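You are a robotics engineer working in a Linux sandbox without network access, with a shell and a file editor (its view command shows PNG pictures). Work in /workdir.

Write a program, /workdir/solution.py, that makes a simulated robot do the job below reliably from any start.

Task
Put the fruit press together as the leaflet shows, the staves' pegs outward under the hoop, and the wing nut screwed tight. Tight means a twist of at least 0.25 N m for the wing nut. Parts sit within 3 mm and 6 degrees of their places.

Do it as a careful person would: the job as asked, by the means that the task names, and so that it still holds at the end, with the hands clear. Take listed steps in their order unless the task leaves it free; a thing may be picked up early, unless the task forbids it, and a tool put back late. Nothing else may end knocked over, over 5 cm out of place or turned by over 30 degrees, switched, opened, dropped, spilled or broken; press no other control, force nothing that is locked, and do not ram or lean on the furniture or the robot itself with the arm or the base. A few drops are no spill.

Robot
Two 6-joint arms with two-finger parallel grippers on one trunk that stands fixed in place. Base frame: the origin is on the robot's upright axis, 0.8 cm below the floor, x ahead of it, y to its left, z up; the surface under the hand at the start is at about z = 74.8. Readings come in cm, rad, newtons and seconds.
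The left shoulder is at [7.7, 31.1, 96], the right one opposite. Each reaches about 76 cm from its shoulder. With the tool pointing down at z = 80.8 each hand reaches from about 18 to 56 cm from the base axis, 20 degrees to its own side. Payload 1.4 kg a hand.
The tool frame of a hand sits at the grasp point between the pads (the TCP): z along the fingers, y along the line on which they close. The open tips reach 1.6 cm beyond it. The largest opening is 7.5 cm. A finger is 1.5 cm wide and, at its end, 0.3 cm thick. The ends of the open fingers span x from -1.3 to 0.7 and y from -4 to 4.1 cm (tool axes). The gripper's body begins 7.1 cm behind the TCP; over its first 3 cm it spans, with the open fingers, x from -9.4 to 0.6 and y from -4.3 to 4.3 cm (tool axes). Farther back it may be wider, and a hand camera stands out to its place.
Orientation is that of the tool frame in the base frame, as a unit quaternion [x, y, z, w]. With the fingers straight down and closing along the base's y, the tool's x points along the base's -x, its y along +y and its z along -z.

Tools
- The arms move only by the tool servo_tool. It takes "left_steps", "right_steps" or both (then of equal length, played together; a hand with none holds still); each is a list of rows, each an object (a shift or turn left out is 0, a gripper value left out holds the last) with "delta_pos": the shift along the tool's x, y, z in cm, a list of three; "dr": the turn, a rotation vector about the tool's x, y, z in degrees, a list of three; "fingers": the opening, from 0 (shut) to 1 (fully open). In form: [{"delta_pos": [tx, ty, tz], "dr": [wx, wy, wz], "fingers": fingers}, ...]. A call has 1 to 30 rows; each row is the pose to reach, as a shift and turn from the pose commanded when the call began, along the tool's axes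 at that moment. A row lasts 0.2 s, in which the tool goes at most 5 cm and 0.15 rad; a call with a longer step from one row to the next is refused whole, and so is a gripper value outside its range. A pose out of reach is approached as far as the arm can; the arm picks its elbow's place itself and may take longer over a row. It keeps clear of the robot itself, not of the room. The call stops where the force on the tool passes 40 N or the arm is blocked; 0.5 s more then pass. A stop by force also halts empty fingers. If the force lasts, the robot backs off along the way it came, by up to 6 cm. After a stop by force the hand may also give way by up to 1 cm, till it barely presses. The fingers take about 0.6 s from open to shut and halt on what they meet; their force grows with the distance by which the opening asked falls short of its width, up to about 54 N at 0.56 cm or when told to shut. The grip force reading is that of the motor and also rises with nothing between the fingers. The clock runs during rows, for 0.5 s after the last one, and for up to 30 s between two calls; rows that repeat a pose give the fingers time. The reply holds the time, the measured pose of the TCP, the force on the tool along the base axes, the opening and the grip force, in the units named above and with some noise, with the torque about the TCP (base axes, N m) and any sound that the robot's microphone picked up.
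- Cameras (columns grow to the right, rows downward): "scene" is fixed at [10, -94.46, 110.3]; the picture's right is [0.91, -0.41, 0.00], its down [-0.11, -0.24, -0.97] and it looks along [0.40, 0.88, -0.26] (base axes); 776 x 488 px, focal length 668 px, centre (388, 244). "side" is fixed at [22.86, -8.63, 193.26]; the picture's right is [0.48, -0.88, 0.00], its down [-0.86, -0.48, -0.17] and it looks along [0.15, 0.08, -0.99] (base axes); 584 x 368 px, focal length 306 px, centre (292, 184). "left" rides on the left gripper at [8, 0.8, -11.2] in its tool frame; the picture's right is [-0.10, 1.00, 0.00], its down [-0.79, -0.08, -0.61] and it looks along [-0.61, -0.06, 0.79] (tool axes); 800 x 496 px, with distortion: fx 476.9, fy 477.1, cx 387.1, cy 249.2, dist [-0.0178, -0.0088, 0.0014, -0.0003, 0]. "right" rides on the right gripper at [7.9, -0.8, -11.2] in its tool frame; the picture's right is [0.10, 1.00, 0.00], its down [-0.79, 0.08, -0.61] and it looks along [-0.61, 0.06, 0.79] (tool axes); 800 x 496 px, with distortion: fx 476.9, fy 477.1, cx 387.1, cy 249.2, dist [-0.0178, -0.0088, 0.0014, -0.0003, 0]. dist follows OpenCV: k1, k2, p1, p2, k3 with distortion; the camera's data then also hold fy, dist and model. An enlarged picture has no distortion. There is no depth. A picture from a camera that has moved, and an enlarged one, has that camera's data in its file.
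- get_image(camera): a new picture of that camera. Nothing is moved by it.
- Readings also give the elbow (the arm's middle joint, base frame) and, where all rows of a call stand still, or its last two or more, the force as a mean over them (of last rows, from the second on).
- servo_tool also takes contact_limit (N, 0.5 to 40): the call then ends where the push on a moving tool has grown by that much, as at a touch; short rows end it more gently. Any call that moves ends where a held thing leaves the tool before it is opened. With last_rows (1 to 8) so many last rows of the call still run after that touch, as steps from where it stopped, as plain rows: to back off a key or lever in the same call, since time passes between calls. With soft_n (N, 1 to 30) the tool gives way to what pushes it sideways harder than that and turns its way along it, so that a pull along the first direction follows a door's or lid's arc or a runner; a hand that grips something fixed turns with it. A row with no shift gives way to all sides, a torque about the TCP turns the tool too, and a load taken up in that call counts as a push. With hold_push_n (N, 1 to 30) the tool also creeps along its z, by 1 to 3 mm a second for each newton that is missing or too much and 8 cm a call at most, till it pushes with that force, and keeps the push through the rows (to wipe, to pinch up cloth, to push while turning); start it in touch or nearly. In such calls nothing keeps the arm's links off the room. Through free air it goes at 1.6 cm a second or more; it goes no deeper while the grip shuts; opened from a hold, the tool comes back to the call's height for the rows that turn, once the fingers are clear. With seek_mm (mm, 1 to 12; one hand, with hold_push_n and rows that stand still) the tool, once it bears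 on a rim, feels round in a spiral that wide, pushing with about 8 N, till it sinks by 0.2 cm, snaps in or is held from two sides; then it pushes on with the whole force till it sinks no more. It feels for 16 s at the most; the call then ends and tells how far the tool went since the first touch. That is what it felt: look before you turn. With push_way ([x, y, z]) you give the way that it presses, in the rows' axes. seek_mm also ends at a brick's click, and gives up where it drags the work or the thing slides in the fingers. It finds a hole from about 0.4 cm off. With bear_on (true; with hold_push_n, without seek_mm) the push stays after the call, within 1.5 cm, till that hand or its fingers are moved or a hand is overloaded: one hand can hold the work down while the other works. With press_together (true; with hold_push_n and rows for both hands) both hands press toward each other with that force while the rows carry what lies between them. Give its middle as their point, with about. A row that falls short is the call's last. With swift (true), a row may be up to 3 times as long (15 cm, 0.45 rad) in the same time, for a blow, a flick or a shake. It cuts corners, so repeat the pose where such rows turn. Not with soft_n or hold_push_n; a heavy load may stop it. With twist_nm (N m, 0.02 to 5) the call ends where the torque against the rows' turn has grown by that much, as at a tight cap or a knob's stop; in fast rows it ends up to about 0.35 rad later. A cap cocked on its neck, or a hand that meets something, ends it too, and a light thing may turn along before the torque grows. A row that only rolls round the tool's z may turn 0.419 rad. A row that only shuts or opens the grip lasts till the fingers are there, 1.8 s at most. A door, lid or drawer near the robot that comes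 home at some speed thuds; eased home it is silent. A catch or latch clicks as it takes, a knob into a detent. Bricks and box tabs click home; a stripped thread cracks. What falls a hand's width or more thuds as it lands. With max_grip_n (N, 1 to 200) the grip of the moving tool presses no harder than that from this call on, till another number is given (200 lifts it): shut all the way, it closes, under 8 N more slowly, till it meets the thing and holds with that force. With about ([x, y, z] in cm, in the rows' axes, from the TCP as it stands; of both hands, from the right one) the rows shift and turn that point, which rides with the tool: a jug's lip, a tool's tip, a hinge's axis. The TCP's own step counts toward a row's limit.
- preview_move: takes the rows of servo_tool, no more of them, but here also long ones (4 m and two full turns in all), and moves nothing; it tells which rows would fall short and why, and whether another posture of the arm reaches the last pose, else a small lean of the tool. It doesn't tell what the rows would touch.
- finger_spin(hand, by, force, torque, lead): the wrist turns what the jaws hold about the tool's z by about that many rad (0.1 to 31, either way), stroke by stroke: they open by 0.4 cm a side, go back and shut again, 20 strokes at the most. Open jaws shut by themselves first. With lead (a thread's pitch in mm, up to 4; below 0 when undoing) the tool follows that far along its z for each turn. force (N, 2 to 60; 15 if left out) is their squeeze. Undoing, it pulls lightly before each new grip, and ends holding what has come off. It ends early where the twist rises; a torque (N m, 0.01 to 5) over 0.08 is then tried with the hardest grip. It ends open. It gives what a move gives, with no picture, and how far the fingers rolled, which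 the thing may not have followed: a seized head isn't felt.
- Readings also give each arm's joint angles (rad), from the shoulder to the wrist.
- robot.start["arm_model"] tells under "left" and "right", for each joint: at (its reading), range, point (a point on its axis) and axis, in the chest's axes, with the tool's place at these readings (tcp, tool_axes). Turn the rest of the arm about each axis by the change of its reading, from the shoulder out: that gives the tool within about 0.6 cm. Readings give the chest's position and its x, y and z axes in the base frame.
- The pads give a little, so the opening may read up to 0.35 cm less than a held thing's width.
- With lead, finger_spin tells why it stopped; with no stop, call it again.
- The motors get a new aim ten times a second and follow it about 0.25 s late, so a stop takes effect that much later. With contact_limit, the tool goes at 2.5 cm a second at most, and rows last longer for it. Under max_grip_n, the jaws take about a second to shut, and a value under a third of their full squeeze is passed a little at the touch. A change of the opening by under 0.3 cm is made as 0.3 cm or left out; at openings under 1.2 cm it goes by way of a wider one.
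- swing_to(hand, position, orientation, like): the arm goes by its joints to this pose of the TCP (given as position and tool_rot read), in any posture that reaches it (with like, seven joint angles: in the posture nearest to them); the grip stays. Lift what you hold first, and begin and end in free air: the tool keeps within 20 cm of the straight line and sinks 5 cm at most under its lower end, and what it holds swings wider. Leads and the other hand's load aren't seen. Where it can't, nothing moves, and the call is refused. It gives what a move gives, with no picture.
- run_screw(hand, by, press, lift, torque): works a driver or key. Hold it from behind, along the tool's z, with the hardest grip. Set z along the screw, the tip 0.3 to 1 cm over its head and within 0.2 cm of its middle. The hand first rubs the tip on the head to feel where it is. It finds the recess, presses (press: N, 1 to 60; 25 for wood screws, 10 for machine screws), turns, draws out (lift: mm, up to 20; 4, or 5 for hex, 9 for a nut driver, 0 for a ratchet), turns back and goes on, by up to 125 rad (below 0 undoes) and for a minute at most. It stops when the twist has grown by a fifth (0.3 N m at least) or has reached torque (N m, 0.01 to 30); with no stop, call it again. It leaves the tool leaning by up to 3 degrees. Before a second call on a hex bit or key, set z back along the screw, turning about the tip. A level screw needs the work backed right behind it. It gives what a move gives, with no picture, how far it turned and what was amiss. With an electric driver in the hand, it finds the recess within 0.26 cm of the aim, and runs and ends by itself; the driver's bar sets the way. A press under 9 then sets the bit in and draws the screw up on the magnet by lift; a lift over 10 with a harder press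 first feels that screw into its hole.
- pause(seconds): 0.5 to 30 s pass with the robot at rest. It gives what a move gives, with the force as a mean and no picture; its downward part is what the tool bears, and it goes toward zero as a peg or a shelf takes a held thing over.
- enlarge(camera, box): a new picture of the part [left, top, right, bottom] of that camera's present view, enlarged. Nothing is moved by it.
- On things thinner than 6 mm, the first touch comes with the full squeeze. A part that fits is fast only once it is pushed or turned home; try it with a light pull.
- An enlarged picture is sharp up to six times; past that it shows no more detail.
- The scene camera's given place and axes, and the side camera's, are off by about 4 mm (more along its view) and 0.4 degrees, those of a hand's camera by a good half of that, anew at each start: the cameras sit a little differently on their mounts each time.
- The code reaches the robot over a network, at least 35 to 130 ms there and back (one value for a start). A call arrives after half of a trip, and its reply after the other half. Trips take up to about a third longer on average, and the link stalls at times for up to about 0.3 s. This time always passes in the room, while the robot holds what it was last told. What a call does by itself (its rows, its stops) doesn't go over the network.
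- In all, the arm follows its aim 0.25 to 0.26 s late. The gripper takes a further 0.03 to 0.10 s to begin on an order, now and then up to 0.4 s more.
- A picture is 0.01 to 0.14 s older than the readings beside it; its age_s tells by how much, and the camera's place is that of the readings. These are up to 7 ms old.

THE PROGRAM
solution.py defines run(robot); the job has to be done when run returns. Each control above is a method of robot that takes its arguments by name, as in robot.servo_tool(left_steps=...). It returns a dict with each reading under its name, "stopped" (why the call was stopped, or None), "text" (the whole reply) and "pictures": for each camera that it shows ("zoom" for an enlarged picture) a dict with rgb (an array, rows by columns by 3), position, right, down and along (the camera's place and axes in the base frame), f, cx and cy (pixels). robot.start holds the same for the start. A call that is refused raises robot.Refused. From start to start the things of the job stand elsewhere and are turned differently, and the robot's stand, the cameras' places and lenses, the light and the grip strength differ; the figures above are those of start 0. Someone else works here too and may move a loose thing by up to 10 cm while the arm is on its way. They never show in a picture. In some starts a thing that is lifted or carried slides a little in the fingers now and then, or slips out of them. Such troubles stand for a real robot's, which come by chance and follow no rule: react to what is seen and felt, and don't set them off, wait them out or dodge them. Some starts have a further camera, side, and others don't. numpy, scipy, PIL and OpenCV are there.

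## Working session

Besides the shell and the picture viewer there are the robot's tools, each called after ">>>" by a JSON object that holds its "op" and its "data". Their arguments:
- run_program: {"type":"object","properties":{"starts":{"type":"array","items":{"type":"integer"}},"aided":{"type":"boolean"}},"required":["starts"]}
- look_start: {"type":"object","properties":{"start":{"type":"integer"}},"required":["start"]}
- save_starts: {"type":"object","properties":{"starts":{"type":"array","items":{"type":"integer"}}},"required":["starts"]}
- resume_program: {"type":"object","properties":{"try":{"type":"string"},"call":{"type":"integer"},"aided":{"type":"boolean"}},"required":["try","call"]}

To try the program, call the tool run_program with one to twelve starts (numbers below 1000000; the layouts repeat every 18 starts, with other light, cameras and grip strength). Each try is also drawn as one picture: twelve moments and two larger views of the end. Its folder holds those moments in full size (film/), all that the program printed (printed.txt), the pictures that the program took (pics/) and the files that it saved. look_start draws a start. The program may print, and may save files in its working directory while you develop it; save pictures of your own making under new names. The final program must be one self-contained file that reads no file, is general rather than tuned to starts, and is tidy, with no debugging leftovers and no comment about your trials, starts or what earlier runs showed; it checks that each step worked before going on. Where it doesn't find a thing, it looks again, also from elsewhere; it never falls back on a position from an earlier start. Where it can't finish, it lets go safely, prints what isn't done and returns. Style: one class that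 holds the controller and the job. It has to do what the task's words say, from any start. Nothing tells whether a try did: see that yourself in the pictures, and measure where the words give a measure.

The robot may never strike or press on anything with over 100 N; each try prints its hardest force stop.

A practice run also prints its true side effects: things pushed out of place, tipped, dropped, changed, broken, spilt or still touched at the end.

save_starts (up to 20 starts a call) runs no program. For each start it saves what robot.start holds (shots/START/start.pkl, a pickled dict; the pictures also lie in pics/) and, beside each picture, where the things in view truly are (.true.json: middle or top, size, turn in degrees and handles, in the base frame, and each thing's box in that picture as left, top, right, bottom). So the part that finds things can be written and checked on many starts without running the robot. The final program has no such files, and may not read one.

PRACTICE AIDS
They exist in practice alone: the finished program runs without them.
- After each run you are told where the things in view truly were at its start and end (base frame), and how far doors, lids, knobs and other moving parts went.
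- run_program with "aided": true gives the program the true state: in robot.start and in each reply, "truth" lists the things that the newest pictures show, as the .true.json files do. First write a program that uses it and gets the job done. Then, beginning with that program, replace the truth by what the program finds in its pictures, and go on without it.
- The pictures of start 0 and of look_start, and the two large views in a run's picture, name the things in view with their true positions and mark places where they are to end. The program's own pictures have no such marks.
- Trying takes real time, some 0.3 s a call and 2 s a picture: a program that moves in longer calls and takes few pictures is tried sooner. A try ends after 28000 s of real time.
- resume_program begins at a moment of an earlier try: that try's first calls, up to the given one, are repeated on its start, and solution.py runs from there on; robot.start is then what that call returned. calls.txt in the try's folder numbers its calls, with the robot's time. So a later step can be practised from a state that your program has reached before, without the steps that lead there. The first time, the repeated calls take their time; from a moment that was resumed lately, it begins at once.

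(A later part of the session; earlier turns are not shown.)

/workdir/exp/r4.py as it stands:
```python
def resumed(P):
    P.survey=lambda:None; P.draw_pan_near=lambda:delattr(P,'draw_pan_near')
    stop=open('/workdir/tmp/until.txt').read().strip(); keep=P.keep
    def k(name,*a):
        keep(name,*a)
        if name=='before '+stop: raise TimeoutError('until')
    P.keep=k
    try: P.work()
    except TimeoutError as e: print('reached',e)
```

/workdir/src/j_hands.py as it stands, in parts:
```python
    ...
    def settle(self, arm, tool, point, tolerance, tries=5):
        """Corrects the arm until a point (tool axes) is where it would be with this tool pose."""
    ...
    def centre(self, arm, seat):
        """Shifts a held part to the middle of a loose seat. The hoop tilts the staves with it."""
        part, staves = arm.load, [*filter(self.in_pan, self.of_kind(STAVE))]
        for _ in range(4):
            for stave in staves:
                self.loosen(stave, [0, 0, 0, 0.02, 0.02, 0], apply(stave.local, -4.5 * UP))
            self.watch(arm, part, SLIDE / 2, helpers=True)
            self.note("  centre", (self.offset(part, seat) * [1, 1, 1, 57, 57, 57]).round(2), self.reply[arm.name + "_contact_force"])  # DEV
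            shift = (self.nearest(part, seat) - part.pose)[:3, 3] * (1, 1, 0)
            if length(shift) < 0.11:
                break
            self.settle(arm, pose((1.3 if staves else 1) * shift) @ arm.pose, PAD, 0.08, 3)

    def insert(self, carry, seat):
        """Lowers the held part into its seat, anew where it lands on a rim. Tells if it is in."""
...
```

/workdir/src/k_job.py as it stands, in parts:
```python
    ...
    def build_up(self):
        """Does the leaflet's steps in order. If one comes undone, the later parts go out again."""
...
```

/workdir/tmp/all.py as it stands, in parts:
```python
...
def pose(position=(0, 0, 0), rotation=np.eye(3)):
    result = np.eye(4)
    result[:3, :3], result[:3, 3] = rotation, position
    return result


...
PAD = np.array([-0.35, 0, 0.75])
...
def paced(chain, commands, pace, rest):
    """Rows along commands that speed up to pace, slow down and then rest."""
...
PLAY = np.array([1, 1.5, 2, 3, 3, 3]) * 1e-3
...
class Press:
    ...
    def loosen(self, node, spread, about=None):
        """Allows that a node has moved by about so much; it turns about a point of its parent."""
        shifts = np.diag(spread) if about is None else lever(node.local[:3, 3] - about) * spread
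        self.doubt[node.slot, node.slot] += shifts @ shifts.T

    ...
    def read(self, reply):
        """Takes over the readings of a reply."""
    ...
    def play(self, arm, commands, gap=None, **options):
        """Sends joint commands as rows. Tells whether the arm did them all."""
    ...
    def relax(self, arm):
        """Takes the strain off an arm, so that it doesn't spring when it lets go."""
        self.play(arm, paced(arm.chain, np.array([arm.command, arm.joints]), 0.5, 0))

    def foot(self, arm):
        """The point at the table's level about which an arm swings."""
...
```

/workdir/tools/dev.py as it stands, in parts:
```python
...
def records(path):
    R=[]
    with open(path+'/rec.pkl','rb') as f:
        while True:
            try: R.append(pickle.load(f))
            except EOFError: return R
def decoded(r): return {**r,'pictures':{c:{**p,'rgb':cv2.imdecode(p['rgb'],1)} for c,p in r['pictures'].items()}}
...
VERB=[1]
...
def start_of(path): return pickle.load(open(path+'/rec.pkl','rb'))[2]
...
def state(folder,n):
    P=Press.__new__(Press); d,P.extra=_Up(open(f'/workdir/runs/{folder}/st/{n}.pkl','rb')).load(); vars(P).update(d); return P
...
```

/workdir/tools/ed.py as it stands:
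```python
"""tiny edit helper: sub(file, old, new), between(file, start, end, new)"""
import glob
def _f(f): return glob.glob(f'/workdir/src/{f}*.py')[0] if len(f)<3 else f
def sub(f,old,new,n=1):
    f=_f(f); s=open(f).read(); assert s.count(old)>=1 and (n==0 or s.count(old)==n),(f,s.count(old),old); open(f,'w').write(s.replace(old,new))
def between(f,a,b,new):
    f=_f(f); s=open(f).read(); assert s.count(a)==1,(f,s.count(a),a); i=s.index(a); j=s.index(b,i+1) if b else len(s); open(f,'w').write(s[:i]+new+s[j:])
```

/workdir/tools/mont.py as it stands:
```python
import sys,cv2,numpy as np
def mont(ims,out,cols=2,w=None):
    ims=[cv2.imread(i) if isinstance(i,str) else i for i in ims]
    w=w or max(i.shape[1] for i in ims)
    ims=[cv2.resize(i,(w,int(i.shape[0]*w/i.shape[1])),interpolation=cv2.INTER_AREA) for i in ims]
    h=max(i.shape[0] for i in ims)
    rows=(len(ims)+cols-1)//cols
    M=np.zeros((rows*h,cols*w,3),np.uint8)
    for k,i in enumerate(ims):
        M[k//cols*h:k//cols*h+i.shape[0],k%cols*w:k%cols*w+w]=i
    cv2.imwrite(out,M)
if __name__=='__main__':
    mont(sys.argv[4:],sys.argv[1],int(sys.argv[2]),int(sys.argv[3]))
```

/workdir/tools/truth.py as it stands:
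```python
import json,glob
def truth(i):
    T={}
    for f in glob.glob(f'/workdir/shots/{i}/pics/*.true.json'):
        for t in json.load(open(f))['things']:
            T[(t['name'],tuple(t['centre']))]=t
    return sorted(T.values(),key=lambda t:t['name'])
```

>>> {"op": "resume_program", "data": {"try": "054_start244", "call": 146}}

```text
start 244: the program ran to its end; ended at 377 s after 106 calls; force stops 0; side effects: none; picture: runs/055_start244/film.png
truly, at the start (base frame, cm): press pan middle [34.2, -2.6, 80.6], turned -177.0 degrees; oak stave middle [28.2, 44.9, 78.1], turned 176.0 degrees; oak stave middle [45.2, 44.3, 78.1], turned 104.0 degrees; oak stave middle [47.4, 5.9, 78.1], turned -52.0 degrees; oak stave middle [24.1, 24.8, 78.1], turned 8.0 degrees; oak stave middle [37.5, 49.9, 78.1], turned 98.0 degrees; oak stave middle [60.2, 7.3, 78.1], turned -53.0 degrees; oak stave middle [25.1, 37.5, 78.1], turned 72.0 degrees; oak stave middle [21.2, 30.1, 78.1], turned -128.0 degrees; steel hoop middle [50.9, 22.8, 73.9], turned -102.0 degrees; half plate middle [33.8, -28.8, 74.9], turned -33.0 degrees; beech block middle [54.9, -15.3, 75.1], turned -20.0 degrees; half plate middle [33.5, -42.5, 74.9], turned -40.0 degrees; beech block middle [54.5, -5.8, 75.1], turned -53.0 degrees; drilled block middle [41.0, -18.5, 74.9], turned 19.0 degrees; iron disc middle [52.6, -30.8, 73.7], turned -91.0 degrees
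truly, at the end (base frame, cm): press pan middle [34.2, -2.6, 80.6], turned -177.0 degrees; oak stave middle [28.2, 44.9, 78.1], turned 176.0 degrees; oak stave middle [45.2, 44.3, 78.1], turned 104.0 degrees; oak stave middle [47.4, 5.9, 78.1], turned -52.0 degrees; oak stave middle [24.1, 24.8, 78.1], turned 8.0 degrees; oak stave middle [37.5, 49.9, 78.1], turned 98.0 degrees; oak stave middle [60.2, 7.3, 78.1], turned -53.0 degrees; oak stave middle [25.1, 37.5, 78.1], turned 72.0 degrees; oak stave middle [21.2, 30.1, 78.1], turned -128.0 degrees; steel hoop middle [50.9, 22.8, 73.9], turned -102.0 degrees; half plate middle [34.2, -1.3, 77.9], turned 3.0 degrees; beech block middle [36.3, -3.6, 79.5], turned 4.0 degrees; half plate middle [34.4, -6.4, 77.9], turned -176.0 degrees; beech block middle [32.4, -3.9, 79.5], turned 4.0 degrees; drilled block middle [41.0, -18.5, 74.9], turned 19.0 degrees; iron disc middle [52.6, -30.8, 73.7], turned -91.0 degrees
resumed [array([ 0.01,  0.  , -0.01]), array([ 0.01, -0.02,  0.02])]
reached until
[376|252|41] END real 288 cpu 10
```

```bash
cd /workdir; grep -E "centre|LEFT|down|try|settle" runs/055_start244/log.txt | cut -c1-170; ./res 054_start240 190 exp/r4.py
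```

```text
[250|150|1]    settle [0.06 0.08 0.64] 0.5
[252|151|1]    settle [-0.23 -0.01  0.18] 0.5
[253|152|1]    settle [0.22 0.02 0.21] 0.4
[275|167|5]    settle [ 0.06 -0.18  0.1 ] 0.2
[277|168|5]    settle [ 0.03 -0.02 -0.03] 0.3
[287|177|10]    settle [-0.18 -0.32 -0.4 ] 1.1
[289|178|10]    settle [ 0.01 -0.13 -0.15] 0.5
[291|179|10]    settle [-0.02 -0.06 -0.24] 0.1
[292|180|10]    settle [-0.06 -0.22 -0.18] 0.4
[297|182|10]   try 0 aim [0. 0.] hover [0.15 0.08 2.44] -> [-0.19 -0.2   1.51 -0.42  0.49 -0.13] [-0.1, -0.7, 1.5]
[299|183|10]   down 0 [-0.12 -0.25 -0.06 -0.37  0.25 -0.05] [0.3, -0.6, 1.9]
[299|186|13]   centre [-0.1  -0.26 -0.02 -0.52  0.14 -0.03] [0.3, -0.6, 1.9]
[299|186|13]    settle [0.09 0.26 0.  ] 0.0
[301|187|13]    settle [0.25 0.09 0.21] 0.6
[303|188|13]    settle [-0.05  0.17  0.03] 0.3
[304|192|16]   centre [-0.04  0.07  0.05 -0.2   0.19  0.15] [-1.9, -1.5, 0.3]
[310|198|19]   LEFT beech block [-0.1  -0.19 -0.03 -0.52  0.11  0.38]
[317|201|20]    settle [-0.01  0.18  0.21] 0.5
[319|202|20]    settle [0.03 0.04 0.12] 0.2
[339|216|24]    settle [-0.07 -0.11 -0.05] 0.4
[349|225|29]    settle [-0.39  0.32  0.12] 0.9
[351|226|29]    settle [-0.3   0.22 -0.11] 0.5
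[353|227|29]    settle [-0.16  0.13  0.  ] 0.3
[354|228|29]    settle [-0.15  0.15  0.06] 0.3
[358|230|29]   try 0 aim [0. 0.] hover [-0.01 -0.25  2.7 ] -> [ 0.09 -0.2   1.39 -0.13  0.02  0.26] [-0.4, 0.0, 2.0]
[360|231|29]   down 0 [ 0.1  -0.03 -0.01  0.18  0.02  0.1 ] [-0.1, 0.3, 3.4]
[360|234|32]   centre [ 0.18 -0.06  0.02 -1.04 -0.18  0.25] [-0.1, 0.3, 3.4]
[360|234|32]    settle [-0.18  0.05  0.  ] 0.0
[363|235|32]    settle [-0.05  0.09  0.11] 0.0
[364|236|32]    settle [0.   0.1  0.04] 0.1
[366|240|35]   centre [-0.01 -0.14  0.02 -1.23 -0.11  0.28] [0.1, 4.2, 3.3]
[366|240|35]    settle [-0.    0.14  0.  ] 0.0
[368|241|35]    settle [0.02 0.11 0.14] 0.3
[369|242|35]    settle [-0.02  0.15  0.01] 0.3
[371|246|38]   centre [-0.   -0.08  0.03 -1.22 -0.01  0.42] [-1.1, 1.4, 2.9]
[376|252|41]   LEFT beech block [-0.   -0.12 -0.01 -0.67  0.25  0.45]
2672 lines
```

>>> {"op": "resume_program", "data": {"try": "054_start240", "call": 190}}

```text
start 240: the program ran to its end; ended at 448 s after 58 calls; force stops 0; side effects: none; picture: runs/056_start240/film.png
truly, at the start (base frame, cm): press pan middle [35.0, -1.5, 81.8], turned -17.0 degrees; oak stave middle [24.1, 22.1, 79.3], turned 81.0 degrees; oak stave middle [38.3, 46.0, 79.3], turned -40.0 degrees; oak stave middle [57.5, 4.0, 79.3], turned -78.0 degrees; oak stave middle [27.3, 32.5, 79.3], turned -51.0 degrees; oak stave middle [53.6, 20.1, 79.3], turned 132.0 degrees; oak stave middle [52.1, 11.2, 79.3], turned 118.0 degrees; oak stave middle [60.0, 14.9, 79.3], turned 46.0 degrees; oak stave middle [45.8, 18.7, 79.3], turned -130.0 degrees; steel hoop middle [56.6, 37.8, 75.1], turned -99.0 degrees; half plate middle [56.1, -7.0, 76.1], turned 39.0 degrees; beech block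 middle [31.7, -19.3, 76.3], turned 59.0 degrees; half plate middle [33.5, -35.5, 76.1], turned -61.0 degrees; beech block middle [51.3, -17.9, 76.3], turned -130.0 degrees; drilled block middle [47.0, -42.5, 76.1], turned -33.0 degrees; iron disc middle [60.3, -18.8, 74.9], turned 169.0 degrees
truly, at the end (base frame, cm): press pan middle [33.7, 1.1, 81.8], turned -5.0 degrees; oak stave middle [24.1, 22.1, 79.3], turned 81.0 degrees; oak stave middle [38.3, 46.0, 79.3], turned -40.0 degrees; oak stave middle [57.5, 4.0, 79.3], turned -78.0 degrees; oak stave middle [27.3, 32.5, 79.3], turned -51.0 degrees; oak stave middle [53.6, 20.1, 79.3], turned 132.0 degrees; oak stave middle [52.1, 11.2, 79.3], turned 118.0 degrees; oak stave middle [60.0, 14.9, 79.3], turned 46.0 degrees; oak stave middle [45.8, 18.7, 79.3], turned -130.0 degrees; steel hoop middle [56.6, 37.8, 75.1], turned -99.0 degrees; half plate middle [33.6, -0.1, 79.1], turned 175.0 degrees; beech block middle [35.7, 2.1, 80.7], turned 175.0 degrees; half plate middle [34.1, 4.9, 79.1], turned -5.0 degrees; beech block middle [32.0, 2.4, 80.7], turned -5.0 degrees; drilled block middle [47.0, -42.5, 76.1], turned -33.0 degrees; iron disc middle [60.3, -18.8, 74.9], turned 169.0 degrees
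resumed [array([0.02, 0.02, 0.01]), array([0.02, 0.  , 0.01])]
reached until
[447|248|24] END real 292 cpu 5
```

```bash
cd /workdir; grep -E "centre|LEFT|down|try" runs/056_start240/log.txt | cut -c1-170; ./res 054_start241 161 exp/r4.py
```

```text
[397|208|6]   try 0 aim [0. 0.] hover [-0.02 -0.02  2.73] -> [ 0.14 -0.01  1.48  0.3  -0.22 -0.4 ] [0.3, -0.2, 2.0]
[399|209|6]   down 0 [-0.11 -0.01 -0.05  0.06 -0.    0.09] [-1.2, -1.4, 2.7]
[399|212|9]   centre [-0.1  -0.05  0.03 -0.03 -0.08 -0.13] [-1.2, -1.4, 2.7]
[405|218|12]   LEFT beech block [-0.09 -0.07 -0.03 -0.75  0.25 -0.22]
[439|238|18]   try 0 aim [0. 0.] hover [ 0.05 -0.01  2.55] -> [-0.13  0.1   1.4   0.11  0.09  0.13] [-0.1, -0.1, 1.8]
[441|239|18]   down 0 [ 0.09 -0.15  0.06 -0.18 -0.09 -0.04] [-0.4, 0.7, 2.7]
[441|242|21]   centre [-0.   -0.1   0.06  0.3  -0.    0.06] [-0.4, 0.7, 2.7]
[447|248|24]   LEFT beech block [ 0.   -0.08 -0.02 -0.66 -0.35  0.02]
2672 lines
```

>>> {"op": "resume_program", "data": {"try": "054_start241", "call": 161}}

```text
start 241: the program ran to its end; ended at 391 s after 92 calls; force stops 0; side effects: none; picture: runs/057_start241/film.png
truly, at the start (base frame, cm): press pan middle [43.7, -7.4, 81.4], turned 9.0 degrees; oak stave middle [26.5, 31.0, 78.9], turned -37.0 degrees; oak stave middle [39.8, 8.7, 78.9], turned 50.0 degrees; oak stave middle [28.3, -2.6, 78.9], turned 89.0 degrees; oak stave middle [51.2, 8.2, 78.9], turned 17.0 degrees; oak stave middle [25.7, 12.1, 78.9], turned -179.0 degrees; oak stave middle [62.5, -5.1, 78.9], turned 29.0 degrees; oak stave middle [44.3, 46.0, 78.9], turned 58.0 degrees; oak stave middle [61.3, 1.5, 78.9], turned 77.0 degrees; steel hoop middle [58.7, 28.0, 74.7], turned -3.0 degrees; half plate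 middle [41.9, -31.7, 75.8], turned 93.0 degrees; beech block middle [33.6, -38.2, 75.9], turned -88.0 degrees; half plate middle [34.4, -50.0, 75.8], turned 116.0 degrees; beech block middle [49.2, -50.6, 75.9], turned 23.0 degrees; drilled block middle [50.2, -37.2, 75.7], turned 105.0 degrees; iron disc middle [60.7, -35.6, 74.5], turned -138.0 degrees
truly, at the end (base frame, cm): press pan middle [39.7, -7.9, 81.4], turned 6.0 degrees; oak stave middle [26.5, 31.0, 78.9], turned -37.0 degrees; oak stave middle [39.8, 8.7, 78.9], turned 50.0 degrees; oak stave middle [28.3, -2.6, 78.9], turned 89.0 degrees; oak stave middle [51.2, 8.2, 78.9], turned 17.0 degrees; oak stave middle [25.7, 12.1, 78.9], turned -179.0 degrees; oak stave middle [62.5, -5.1, 78.9], turned 29.0 degrees; oak stave middle [44.3, 46.0, 78.9], turned 58.0 degrees; oak stave middle [61.3, 1.5, 78.9], turned 77.0 degrees; steel hoop middle [58.7, 28.0, 74.7], turned -3.0 degrees; half plate middle [39.8, -9.1, 78.8], turned -174.0 degrees; beech block middle [41.5, -6.3, 80.3], turned 7.0 degrees; half plate middle [39.2, -4.0, 78.8], turned 6.0 degrees; beech block middle [37.7, -6.7, 80.3], turned -174.0 degrees; drilled block middle [50.2, -37.2, 75.7], turned 105.0 degrees; iron disc middle [60.7, -35.6, 74.5], turned -138.0 degrees
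resumed [array([0.01, 0.01, 0.  ]), array([ 0.  ,  0.02, -0.02])]
reached until
[390|253|37] END real 277 cpu 7
```

```bash
cd /workdir; grep -E "centre|LEFT|down|try" runs/057_start241/log.txt | cut -c1-170
```

```text
[308|181|6]   try 0 aim [0. 0.] hover [-0.05 -0.06  2.51] -> [ 0.1   0.07  1.64  0.24 -0.4  -0.06] [-0.5, -0.6, 0.8]
[310|182|6]   down 0 [ 0.22  0.13  0.05  0.33 -0.33  0.02] [-0.1, 0.3, 1.4]
[310|185|9]   centre [ 0.23  0.07  0.12  0.26 -0.39 -0.04] [-0.1, 0.3, 1.4]
[313|190|12]   centre [ 0.07  0.03 -0.03  0.33 -0.4  -0.08] [6.4, 4.2, -0.6]
[318|196|15]   LEFT beech block [ 0.03  0.   -0.04  0.3  -0.72  0.22]
[371|231|25]   try 0 aim [0. 0.] hover [ 0.   -0.01  2.63] -> [ 0.02  0.17  2.13 -0.09 -0.25  0.22] [2.3, 2.6, 10.7]
[381|239|28]   try 1 aim [-0.01 -0.07] hover [ 0.07 -0.08  2.6 ] -> [-0.05  0.14  1.37  0.15 -0.15  0.16] [-0.6, 0.3, 2.1]
[383|240|28]   down 0 [-0.1  -0.14 -0.03 -0.07  0.1  -0.08] [0.3, 0.1, 4.3]
[383|243|31]   centre [-0.16 -0.05 -0.01 -0.03  0.18  0.13] [0.3, 0.1, 4.3]
[385|247|34]   centre [ 0.03  0.08 -0.   -0.02  0.16  0.16] [-6.0, -5.3, -0.8]
[390|253|37]   LEFT beech block [ 0.02  0.1  -0.03  0.27 -0.38  0.09]
```

```bash
cd /workdir; awk -F'[][|]' '$3>=182 && $3<=198' runs/055_start244/log.txt | cut -c1-170; ls runs/055_start244; grep -n "def trace" -A12 tools/*.py | head -40
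```

```text
[297|182|10]    follow right [ 0. -4. -4. -3.  1.  2.] [  3.  20.  12. -23.  10.  13.] [0.17 0.19 0.23]
[297|182|10]   try 0 aim [0. 0.] hover [0.15 0.08 2.44] -> [-0.19 -0.2   1.51 -0.42  0.49 -0.13] [-0.1, -0.7, 1.5]
[299|183|10]    follow right [ 1. -3. -9.  4. -1.  2.] [  6.  20.  12. -23.  -5. -11.] [0.1  0.23 0.31]
[299|183|10]   down 0 [-0.12 -0.25 -0.06 -0.37  0.25 -0.05] [0.3, -0.6, 1.9]
[299|186|10]    fits [('pan', 0.78, 0.28)]
[299|186|11]    fits [('pan', 0.83, 0.38)]
[299|186|12]    fits [('pan', 0.89, 0.34)]
[299|186|13]   watch beech block [[0.84, 0.78], [0.69, 0.16], [0.95, 0.38]]
[299|186|13]   centre [-0.1  -0.26 -0.02 -0.52  0.14 -0.03] [0.3, -0.6, 1.9]
[299|186|13]    settle [0.09 0.26 0.  ] 0.0
[301|187|13]    follow right [-3. -4. -3. -3.  2.  0.] [ -4. -30.  12. -23.  -3. -11.] [0.25 0.08 0.2 ]
[301|187|13]    settle [0.25 0.09 0.21] 0.6
[303|188|13]    follow right [ 3. -1.  0. -3. -2.  0.] [  6.  20.  13.  20. -15. -11.] [-0.05  0.17  0.03]
[303|188|13]    settle [-0.05  0.17  0.03] 0.3
[304|189|13]    follow right [-2. -1.  1.  1.  1. -5.] [ -4.  20.   8.  21.  17. -11.] [ 0.07 -0.07  0.05]
[304|192|13]    fits [('pan', 0.49, 0.29), ('hoo', 0.36, 0.34), ('sta', 0.34, 0.69)]
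[304|192|14]    fits [('pan', 0.84, 0.38)]
[304|192|15]    fits [('pan', 0.88, 0.34)]
[304|192|16]   watch beech block [[0.85, 0.76], [0.13, 0.16], [0.63, 0.39]]
[304|192|16]   centre [-0.04  0.07  0.05 -0.2   0.19  0.15] [-1.9, -1.5, 0.3]
[310|195|16]    follow right [-4.  9.  2. -1.  1. -0.] [ -3. -29. -15.  20.   2.  -8.] [ 0.06 -0.24 -0.36]
[310|198|16]    fits [('pan', 0.76, 0.32)]
[310|198|17]    fits [('pan', 0.85, 0.41)]
[310|198|18]    fits [('pan', 0.88, 0.34)]
[310|198|19]   watch beech block [[0.88, 0.65], [0.82, 0.34], [0.95, 0.44]]
[310|198|19]   LEFT beech block [-0.1  -0.19 -0.03 -0.52  0.11  0.38]
[310|198|19] plan beech block 10.3 [('r', [54.0, -6.0], 10, 2.2), ('r', [35.0, -31.0], 10, 2.2), ('r', [35.0, -31.0], 0, 2.2), ('r', [32.0, -4.0], 0, 2.2)]
[310|198|19]    route 0 0.0 0.59 [0.6 3.1]
calls.txt
dbg
film
film.png
log.txt
pics
printed.txt
rec.pkl
solution.py
st
trace.pkl
tools/dev.py:60:def traces(path):
tools/dev.py-61-    R=[]
tools/dev.py-62-    with open(path+'/trace.pkl','rb') as f:
tools/dev.py-63-        while True:
tools/dev.py-64-            try: R.append(pickle.load(f))
tools/dev.py-65-            except EOFError: return R
tools/dev.py-66-def start_of(path): return pickle.load(open(path+'/rec.pkl','rb'))[2]
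tools/dev.py-67-_KINDS=[PAN,PLATE,BLOCK,DRILLED,STAVE,HOOP,DISC,NUT,RACK,LEAFLET]
tools/dev.py-68-class _Up(pickle.Unpickler):
tools/dev.py-69-    def persistent_load(s,n): return next(k for k in _KINDS if k.name==n)
tools/dev.py-70-def state(folder,n):
tools/dev.py-71-    P=Press.__new__(Press); d,P.extra=_Up(open(f'/workdir/runs/{folder}/st/{n}.pkl','rb')).load(); vars(P).update(d); return P
tools/dev.py-72-def plan_map(P,sites=(),out='tmp/a.jpg',k=3):
```

```bash
cd /workdir; grep -n "PLAY" src/*.py | cut -c1-160; sed -n 1,59p tools/dev.py | cut -c1-220; ls tools exp; cat build
```

```text
src/e_arm.py:201:PLAY = np.array([1, 1.5, 2, 3, 3, 3]) * 1e-3
src/f_state.py:44:            play=self.add(np.zeros(6), None, PLAY))
src/f_state.py:120:            self.loosen(arm.play, PLAY * np.sqrt(1 - kept ** 2))
import sys,os,pickle,json,time,glob
sys.path.insert(0,'/workdir/tools')
exec(compile(''.join(open(f).read() for f in sorted(glob.glob('/workdir/src/*.py'))),'/workdir/tmp/all.py','exec'))
open('/workdir/tmp/all.py','w').write(''.join(open(f).read() for f in sorted(glob.glob('/workdir/src/*.py'))))
from mont import mont
from truth import truth
np.set_printoptions(precision=3,suppress=True,linewidth=200)
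exec(open('/workdir/tools/devfun.py').read())
def records(path):
    R=[]
    with open(path+'/rec.pkl','rb') as f:
        while True:
            try: R.append(pickle.load(f))
            except EOFError: return R
def decoded(r): return {**r,'pictures':{c:{**p,'rgb':cv2.imdecode(p['rgb'],1)} for c,p in r['pictures'].items()}}
class Loose:
    """replays a record picture by picture"""
    Refused=KeyError
    def __init__(s,path): s.R=records(path); s.start=decoded(s.R[0][2]); s.n=0
    def __getattr__(s,name):
        def f(**k):
            j=next(i for i in range(s.n+1,len(s.R)) if s.R[i][0] in('get_image','enlarge'))
            if name in('get_image','enlarge'):
                j=next(i for i in range(j,len(s.R)) if s.R[i][1].get('camera')==k['camera']); s.R.insert(s.n+1,s.R.pop(j)) if s.R[j-1][0]=='enlarge' else None
                s.n=next(i for i in range(s.n+1,len(s.R)) if s.R[i][0] in('get_image','enlarge')); return decoded(s.R[s.n][2])
            return next(s.R[i][2] for i in range(j,-1,-1) if 'left_position' in s.R[i][2])
        return f
Press.debug=lambda s,v:None; Press.trace=lambda s,*a:None; Press.keep=lambda s,*a:None
Press.note=lambda s,*a,level=1:print(*a) if level<=VERB[0] else None
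VERB=[1]
def surveyed(path):
    P=Press(Loose(path)); out=[]
    def keep(n,v): out.append(v); raise StopIteration
    P.keep=keep; P.route=lambda arm,goal:goal[None]
    try: P.survey()
    except StopIteration: pass
    return P,out[0]
def refit(P,views,kind,make,par,rounds=6,sig=.3):
    """fits shape parameters; make(**par) gives a shape"""
    names=list(par); p0=dict(par)
    for it in range(rounds):
        s=kind.shape=make(**par); D=[]
        for n in names:
            e=make(**{**par,n:par[n]+1e-4}).ends; D.append((e[s.edge,0]+s.along[:,None]*(e[s.edge,1]-e[s.edge,0])-s.points)/1e-4)
        D=np.array(D); H=np.eye(len(names))/sig**2; g=np.array([p0[n]-par[n] for n in names])/sig**2; sup=[]
        for v,others,things in views:
            d=render(v,others,blank(v))
            for t in things:
                e=visible_edges(v,d,t)
                if len(e.points)<30: continue
                W=np.diag([.1]*3+[.004]*3)**2; f=fit_edges(v,t.pose,e,W); sup.append(f.support)
                blur=max(1.2,6*(1-1.3*it/rounds))*v.f/apart(v.pose,t.pose)[0]/13
                pl,wo=find_steps(v,e,project(v,apply(t.pose,e.points))[0],int(3*blur)+2); b=wo*np.exp(-.5*((pl-(f.slopes@f.step)[:,None]*(it>rounds/2))/blur)**2)
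                m=pl[np.arange(len(b)),b.argmax(1)]; w=b.max(1)/(b.max(1)+.25)/blur**2/3
                J=np.c_[f.slopes,np.einsum('pnj,nj->np',D[:,e.index],f.slopes[:,:3]@t.pose[:3,:3])]
                A=J.T*w@J; c=J.T*w@m; K=A[6:,:6]@inverse(A[:6,:6]+inverse(W)); H+=A[6:,6:]-K@A[:6,6:]; g+=c[6:]-K@c[:6]
        for n,x in zip(names,np.linalg.solve(H,g)): par[n]+=float(x)
        print(np.mean(sup).round(2),end=' ')
    print(kind.name,{n:round(x,2) for n,x in par.items()})
exp:
base.py
bodies.pkl
cams.pkl
collect_tones.py
e1.py
e2.py
e3.py
e4.py
e5.py
fit_arm.py
fit_grip.py
fit_parts.py
fit_tones.py
params.json
r1.py
r2.py
r3.py
r4.py
shapes0.py
t3002.py
t9.py
t9b.py
t9c.py
t_detect.py
t_hem.py
t_kp.py
t_r2.py
t_rests.py
t_screen.py
t_shift.py
t_surv.py
t_virt.py
x1.py
x2.py
x3.py
x4.py
x5.py
x6.py
x7.py
x_survey.py

tools:
__pycache__
dev.py
devfun.py
devtail.py
ed.py
lib.py
lines.py
lint.py
mont.py
truth.py
virt.py
#!/usr/bin/env python3
"""build [final | exp/file.py]"""
import sys,glob
s=''.join(open(f).read() for f in sorted(glob.glob('/workdir/src/*.py')))
if sys.argv[1:]==['final']: s=''.join(l for l in s.splitlines(True) if not l.rstrip().endswith('# DEV'))
else: s+=open('/workdir/tools/devtail.py').read()+''.join(open(f).read() for f in sys.argv[1:])
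compile(s,'solution.py','exec'); open('/workdir/solution.py','w').write(s); print(s.count('\n'),'lines')
```

```bash
cd /workdir; cat > tmp/a.py <<'EOF'
from dev import *
R=records('runs/055_start244')
for i,(n,k,r) in enumerate(R[35:54],35):
    print(i+146,n,k.get('camera'),r.get('t'),r.get('right_position'),r.get('right_joint angles'),[np.round(p['position'],2) for p in r['pictures'].values()])
EOF
./py tmp/a.py; ls runs/055_start244/dbg | head -30; python3 tools/mont.py tmp/a.jpg 2 800 runs/055_start244/dbg/{011,014,013,016}.jpg
```

```text
181 servo_tool None 294.1 [35.17, -0.38, 84.25] [0.857, 0.693, 0.0, 1.429, 0.944, 1.543, -0.778] []
182 servo_tool None 297.2 [35.47, -0.1, 83.37] [0.857, 0.705, 0.0, 1.449, 0.899, 1.546, -0.775] []
183 servo_tool None 299.2 [35.39, -0.05, 81.79] [0.857, 0.731, 0.0, 1.468, 0.857, 1.545, -0.775] []
184 get_image right None None None [array([36.41, -8.91, 92.37])]
185 enlarge left None None None [array([ 20.35,  30.22, 107.54])]
186 enlarge scene None None None [array([ -40.34, -140.6 ,  152.06])]
187 servo_tool None 301.4 [35.56, -0.24, 82.01] [0.853, 0.717, 0.0, 1.482, 0.846, 1.546, -0.777] []
188 servo_tool None 303.2 [35.25, -0.15, 81.83] [0.859, 0.721, 0.0, 1.484, 0.848, 1.541, -0.777] []
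189 servo_tool None 304.6 [35.38, -0.4, 81.84] [0.853, 0.721, 0.0, 1.485, 0.852, 1.546, -0.78] []
190 get_image right None None None [array([36.39, -9.25, 92.45])]
191 enlarge left None None None [array([ 20.35,  30.22, 107.54])]
192 enlarge scene None None None [array([ -40.34, -140.6 ,  152.06])]
193 servo_tool None 306.5 [35.42, -0.21, 81.92] [0.855, 0.719, 0.0, 1.484, 0.846, 1.545, -0.778] []
194 servo_tool None 307.9 [35.43, -0.25, 81.91] [0.855, 0.719, 0.0, 1.484, 0.848, 1.545, -0.778] []
195 servo_tool None 310.1 [35.48, -0.55, 86.04] [0.85, 0.668, 0.0, 1.4, 0.993, 1.545, -0.782] []
196 get_image right None None None [array([36.47, -9.37, 96.67])]
197 enlarge left None None None [array([ 20.35,  30.22, 107.54])]
198 enlarge scene None None None [array([ -40.34, -140.6 ,  152.06])]
199 servo_tool None 315.1 [52.37, -6.63, 82.55] [0.468, 1.037, 0.0, 0.874, 0.965, 1.527, -0.166] []
001.jpg
002.jpg
003.jpg
004.jpg
005.jpg
006.jpg
007.jpg
008.jpg
009.jpg
010.jpg
011.jpg
012.jpg
013.jpg
014.jpg
015.jpg
016.jpg
017.jpg
018.jpg
019.jpg
020.jpg
021.jpg
022.jpg
023.jpg
024.jpg
025.jpg
026.jpg
027.jpg
028.jpg
029.jpg
030.jpg
```

View /workdir/tmp/a.jpg

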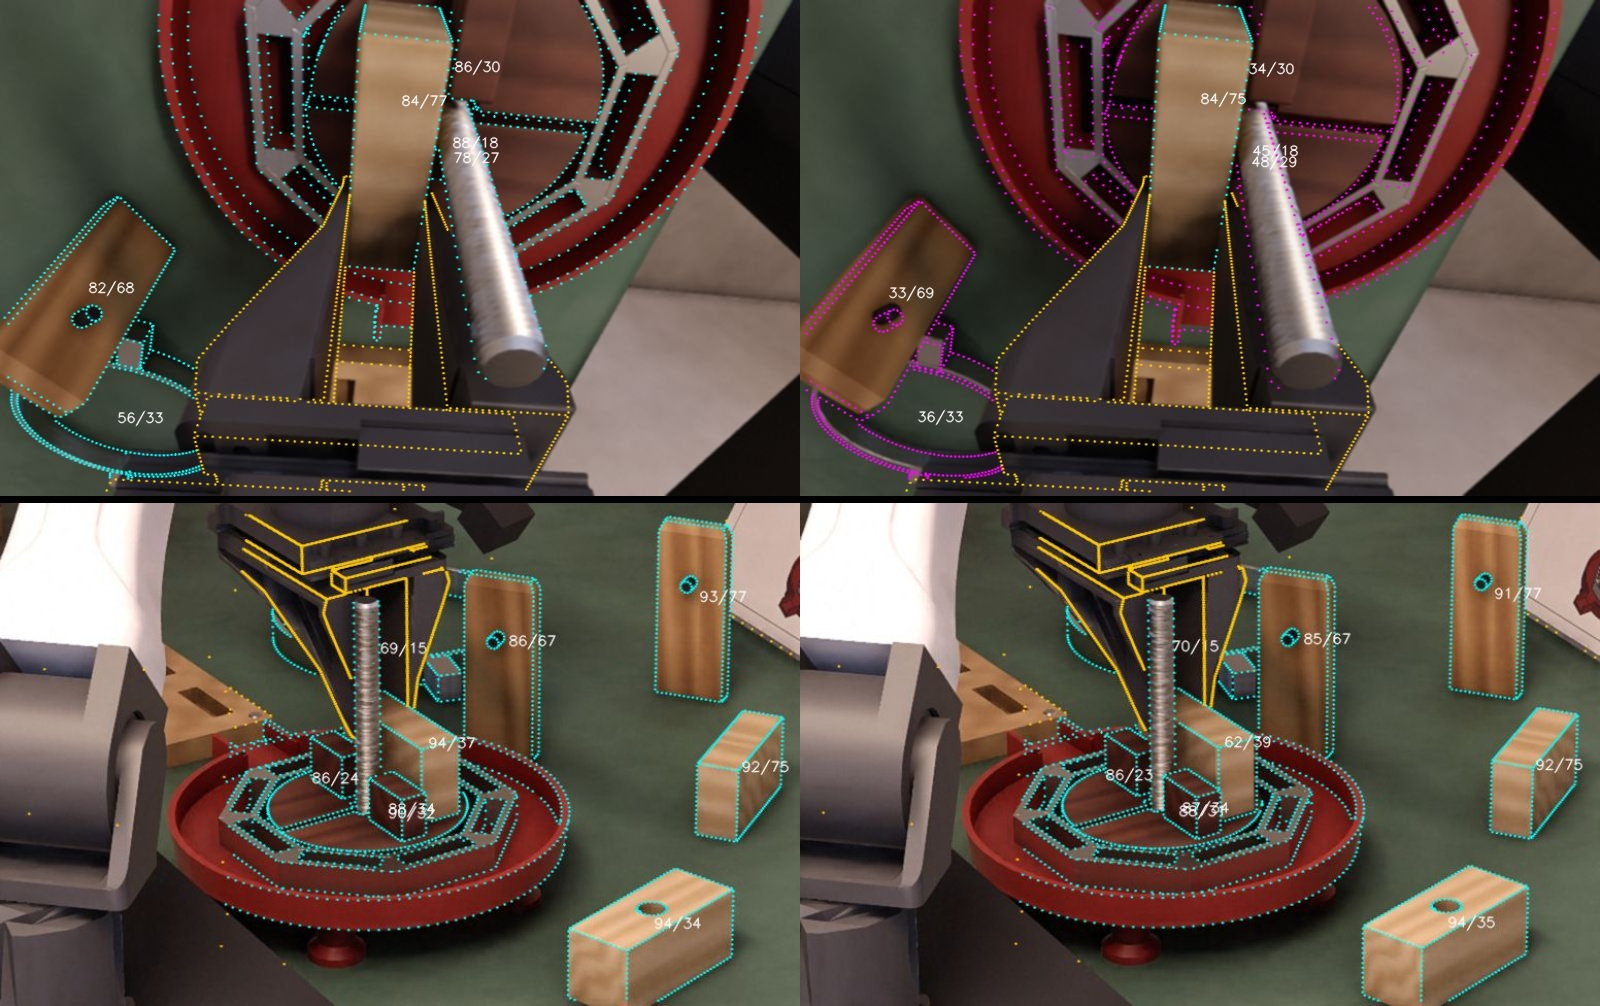

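```bash
cd /workdir; cat tools/devtail.py | cut -c1-200; cat > tmp/e.py <<'EOF'
from ed import *
sub('j','''            self.settle(arm, pose((1.3 if staves else 1) * shift) @ arm.pose, PAD, 0.08, 3)
''','''            self.settle(arm, pose((1.3 if staves else 1) * shift) @ arm.pose, PAD, 0.08, 3)
            self.loosen(arm.play, 2 * PLAY)
''')
sub('g','''        self.play(arm, paced(arm.chain, np.array([arm.command, arm.joints]), 0.5, 0))
''','''        self.play(arm, paced(arm.chain, np.array([arm.command, arm.joints]), 0.5, 0))
        self.loosen(arm.play, arm.play.local)
''')
EOF
./py tmp/e.py; cat > tmp/a.py <<'EOF'
from dev import *
class Exact:
    Refused=KeyError
    def __init__(s,path): s.R=records(path); s.start=decoded(start_of('runs/054_start244')); s.n=0
    def __getattr__(s,name):
        def f(**k):
            s.n+=1; assert s.R[s.n][0]==name,(s.n,name,s.R[s.n][0]); return decoded(s.R[s.n][2])
        return f
P=state('054_start244',146); P.robot=Exact('runs/055_start244'); VERB[0]=3
P.read(P.robot.R[0][2])
w=P.watch
def watch(arm,*a,**k):
    r=w(arm,*a,**k); print('play',(arm.play.local*1000).round(1)); return r
P.watch=watch
try: P.build_up()
except AssertionError as e: print('diverged',e)
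EOF
./py tmp/a.py | tail -28 | cut -c1-170
```

```text
# ---------------- development hooks
import sys,os,pickle,time,copy
sys.path.insert(0,'/workdir/tools')
np.set_printoptions(precision=3,suppress=True,linewidth=200)
exec(open('/workdir/tools/devfun.py').read())
_log=open('log.txt','a'); _n=[0]; _tr=[]; _T0=time.time()
def _note(s,*a,level=1):
    line='[%d|%d|%d] '%(s.reply['t'],s.robot.n,_n[0])+' '.join(str(x) for x in a)
    print(line,file=_log,flush=True)
    if level==0 and not any(w in line for w in('torque grew','held thing left','] drag','  found','mended hoop',' shift ')): print(line[:110] if 'Traceback' not in line and 'Error' not in line else li
def _debug(s,v):
    os.makedirs('dbg',exist_ok=True); _n[0]+=1
    cv2.imwrite('dbg/%03d.jpg'%_n[0],overlay(s,v),[cv2.IMWRITE_JPEG_QUALITY,80])
def _trace(s,arm,chunk):
    r=s.reply; h=arm.name
    with open('trace.pkl','ab') as f: pickle.dump(dict(h=h,t=r['t'],chunk=chunk,q=arm.joints,F=r.get(h+'_mean force') or r[h+'_contact_force'],M=r[h+'_moment'],w=r[h+'_width'],g=r[h+'_grasp_force'],lo
Press.note=_note; Press.debug=_debug; Press.trace=_trace; Press.keep=lambda s,*a:None
class Rec:
    """records all replies so that a run can be replayed offline, or fast-forwarded on resume"""
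    def __init__(s,robot,replay=None,upto=0):
        s.r=robot; s.n=0; s.Refused=robot.Refused if robot else KeyError; s.old=open(replay,'rb') if replay else None; s.upto=upto
        s.f=open('rec.pkl','wb') if robot else None
        s.start=s.load()[2] if replay else robot.start; s.save('start',{},s.start); s.truth=s.start.get('truth')
    def load(s):
        n,k,r=pickle.load(s.old)
        if isinstance(r,dict):
            for p in r.get('pictures',{}).values(): p['rgb']=cv2.imdecode(p['rgb'],1)
        return n,k,r
    def save(s,n,k,r):
        if not s.f: return
        if isinstance(r,dict): r={**r,'pictures':{c:{**p,'rgb':cv2.imencode('.png',np.asarray(p['rgb']))[1]} for c,p in (r.get('pictures') or {}).items()}}
        pickle.dump((n,k,r),s.f); s.f.flush()
    def __getattr__(s,name):
        def f(**k):
            if time.time()-_T0>4500: raise TimeoutError('watchdog')
            if s.old and s.n<s.upto:
                n,k0,r=s.load(); assert n==name,(s.n,n,name)
            else:
                try: r=getattr(s.r,name)(**k)
                except s.Refused as e: r=str(e)
            s.n+=1; s.save(name,k,r)
            if isinstance(r,str): raise s.Refused(r)
            return r
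        return f
def run(robot):
    P=Press(Rec(robot))
    try: (experiment if 'experiment' in globals() else Press.work)(P)
    except Exception:
        import traceback; P.note(traceback.format_exc()[-500:],level=0)
    finally: P.note('END real',round(time.time()-_T0),'cpu',round(time.process_time()),level=0)
_KINDS=[PAN,PLATE,BLOCK,DRILLED,STAVE,HOOP,DISC,NUT,RACK,LEAFLET]
class _Pk(pickle.Pickler):
    def persistent_id(s,o): return next((k.name for k in _KINDS if k is o),None) if type(o) is SimpleNamespace else None
class _Up(pickle.Unpickler):
    def persistent_load(s,n): return next(k for k in _KINDS if k.name==n)
def _keep(s,name,extra=None):
    if name=='survey': return
    if name=='look': extra=[altered(v,drawing=None) for v in extra]
    os.makedirs('st',exist_ok=True)
    with open('st/%d.pkl'%s.robot.n,'wb') as f: _Pk(f).dump(({k:v for k,v in vars(s).items() if k!='robot' and not callable(v)},extra))
    s.note('CHECKPOINT',name,s.robot.n)
Press.keep=_keep
def resume(P,path):
    d,extra=_Up(open(path,'rb')).load(); vars(P).update(d); return extra
if 'RESUME' in open('/workdir/tmp/resume.txt').read():
    def run(robot):
        _,folder,n=open('/workdir/tmp/resume.txt').read().split()
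        R=Rec(robot); R.n=int(n); now=R.start
        R.start=Rec(None,'/workdir/runs/%s/rec.pkl'%folder).start; R.f.seek(0); R.f.truncate(); R.save('start',{},R.start)
        P=Press(R); P.extra=resume(P,'/workdir/runs/%s/st/%s.pkl'%(folder,n))
        print('resumed',[np.subtract(now[h+'_position'],P.reply[h+'_position']).round(2) for h in('left','right')] if 'left_position' in now else 'pic')
        try: resumed(P)
        except Exception:
            import traceback; P.note(traceback.format_exc()[-500:],level=0)
        finally: P.note('END real',round(time.time()-_T0),'cpu',round(time.process_time()),level=0)
plan beech block 10.2 [('r', [54.0, -15.0], 1, 2.2), ('r', [35.0, -31.0], 0, 2.2), ('r', [35.0, -31.0], 0, 2.2), ('r', [36.0, -4.0], 0, 2.2)]
   route None 0.0 6.08 [6.1 6.1]
   follow left [-3. -0.  7.  7.  3.  1.] [  8.  22.  14.  16. -12.  13.] [-0.23 -0.   -0.  ]
   route None 0.0 3.97 [4. 4.]
diverged (3, 'servo_tool', 'get_image')
```

```bash
cd /workdir; sed -i '/^P.read/d' tmp/a.py; ./py tmp/a.py | tail -28 | cut -c1-170
```

```text
   follow right [-3. -4. -3. -3.  2.  0.] [ -4. -30.  12. -23.  -5. -11.] [0.25 0.08 0.2 ]
   settle [0.25 0.09 0.21] 0.6
   follow right [ 3. -1.  0. -3. -2.  0.] [  6.  20.  13.  20. -15. -11.] [-0.05  0.17  0.03]
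   settle [-0.05  0.17  0.03] 0.3
   follow right [-2. -1.  0.  1.  1. -5.] [ -4.  20.   8.  21.  17. -11.] [ 0.07 -0.07  0.05]
   fits [('pan', 0.76, 0.29)]
   fits [('pan', 0.85, 0.38)]
   fits [('pan', 0.88, 0.34)]
  watch beech block [[0.85, 0.76], [0.68, 0.16], [0.94, 0.38]]
play [ 0.2 -0.4 -1.7 -1.8 -3.2  0.1]
  centre [-0.09 -0.21  0.   -0.84  0.34  0.25] [-1.9, -1.5, 0.3]
   settle [0.07 0.22 0.  ] 0.0
   follow right [  4.   7. -17.   3.  -2.   4.] [ -3. -29.  13. -22.  15. -11.] [0.12 0.41 0.07]
   settle [0.11 0.41 0.07] 0.4
   follow right [  3.   6. -15.   2.  -2.   3.] [ -4. -30.  15. -23.  17. -11.] [0.13 0.37 0.06]
   settle [0.12 0.37 0.06] 0.4
   follow right [  -2.  -44. -100.  149.   -0.    2.] [ -5. -32.  17. -23.  18. -12.] [0.14 0.12 4.19]
   fits [('pan', 0.79, 0.28)]
   fits [('pan', 0.84, 0.4)]
   fits [('pan', 0.8, 0.38)]
  watch beech block [[0.33, 0.87], [0.42, 0.33], [0.27, 0.55]]
  refit beech block 0.33 0.33 [ 0.   0.1 -0.5 -0.8 -0.1  0.1]
play [ 3.6  2.9  1.9 -4.9 -2.3 -0.8]
  centre [-0.01 -0.13  4.   -0.5   0.03  0.25] [-0.5, -0.1, -3.2]
   settle [0.01 0.13 0.  ] 0.0
   follow right [-380.  371. -528.  -29.  -18.  618.] [ -4. -30.  19. -25.  18. -12.] [16.32 -5.27 -3.74]
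   settle [16.8  -5.44 -3.55] 58.1
diverged (54, 'servo_tool', 'get_image')
```

```bash
cd /workdir; ./res
```

```text
2665 lines
```

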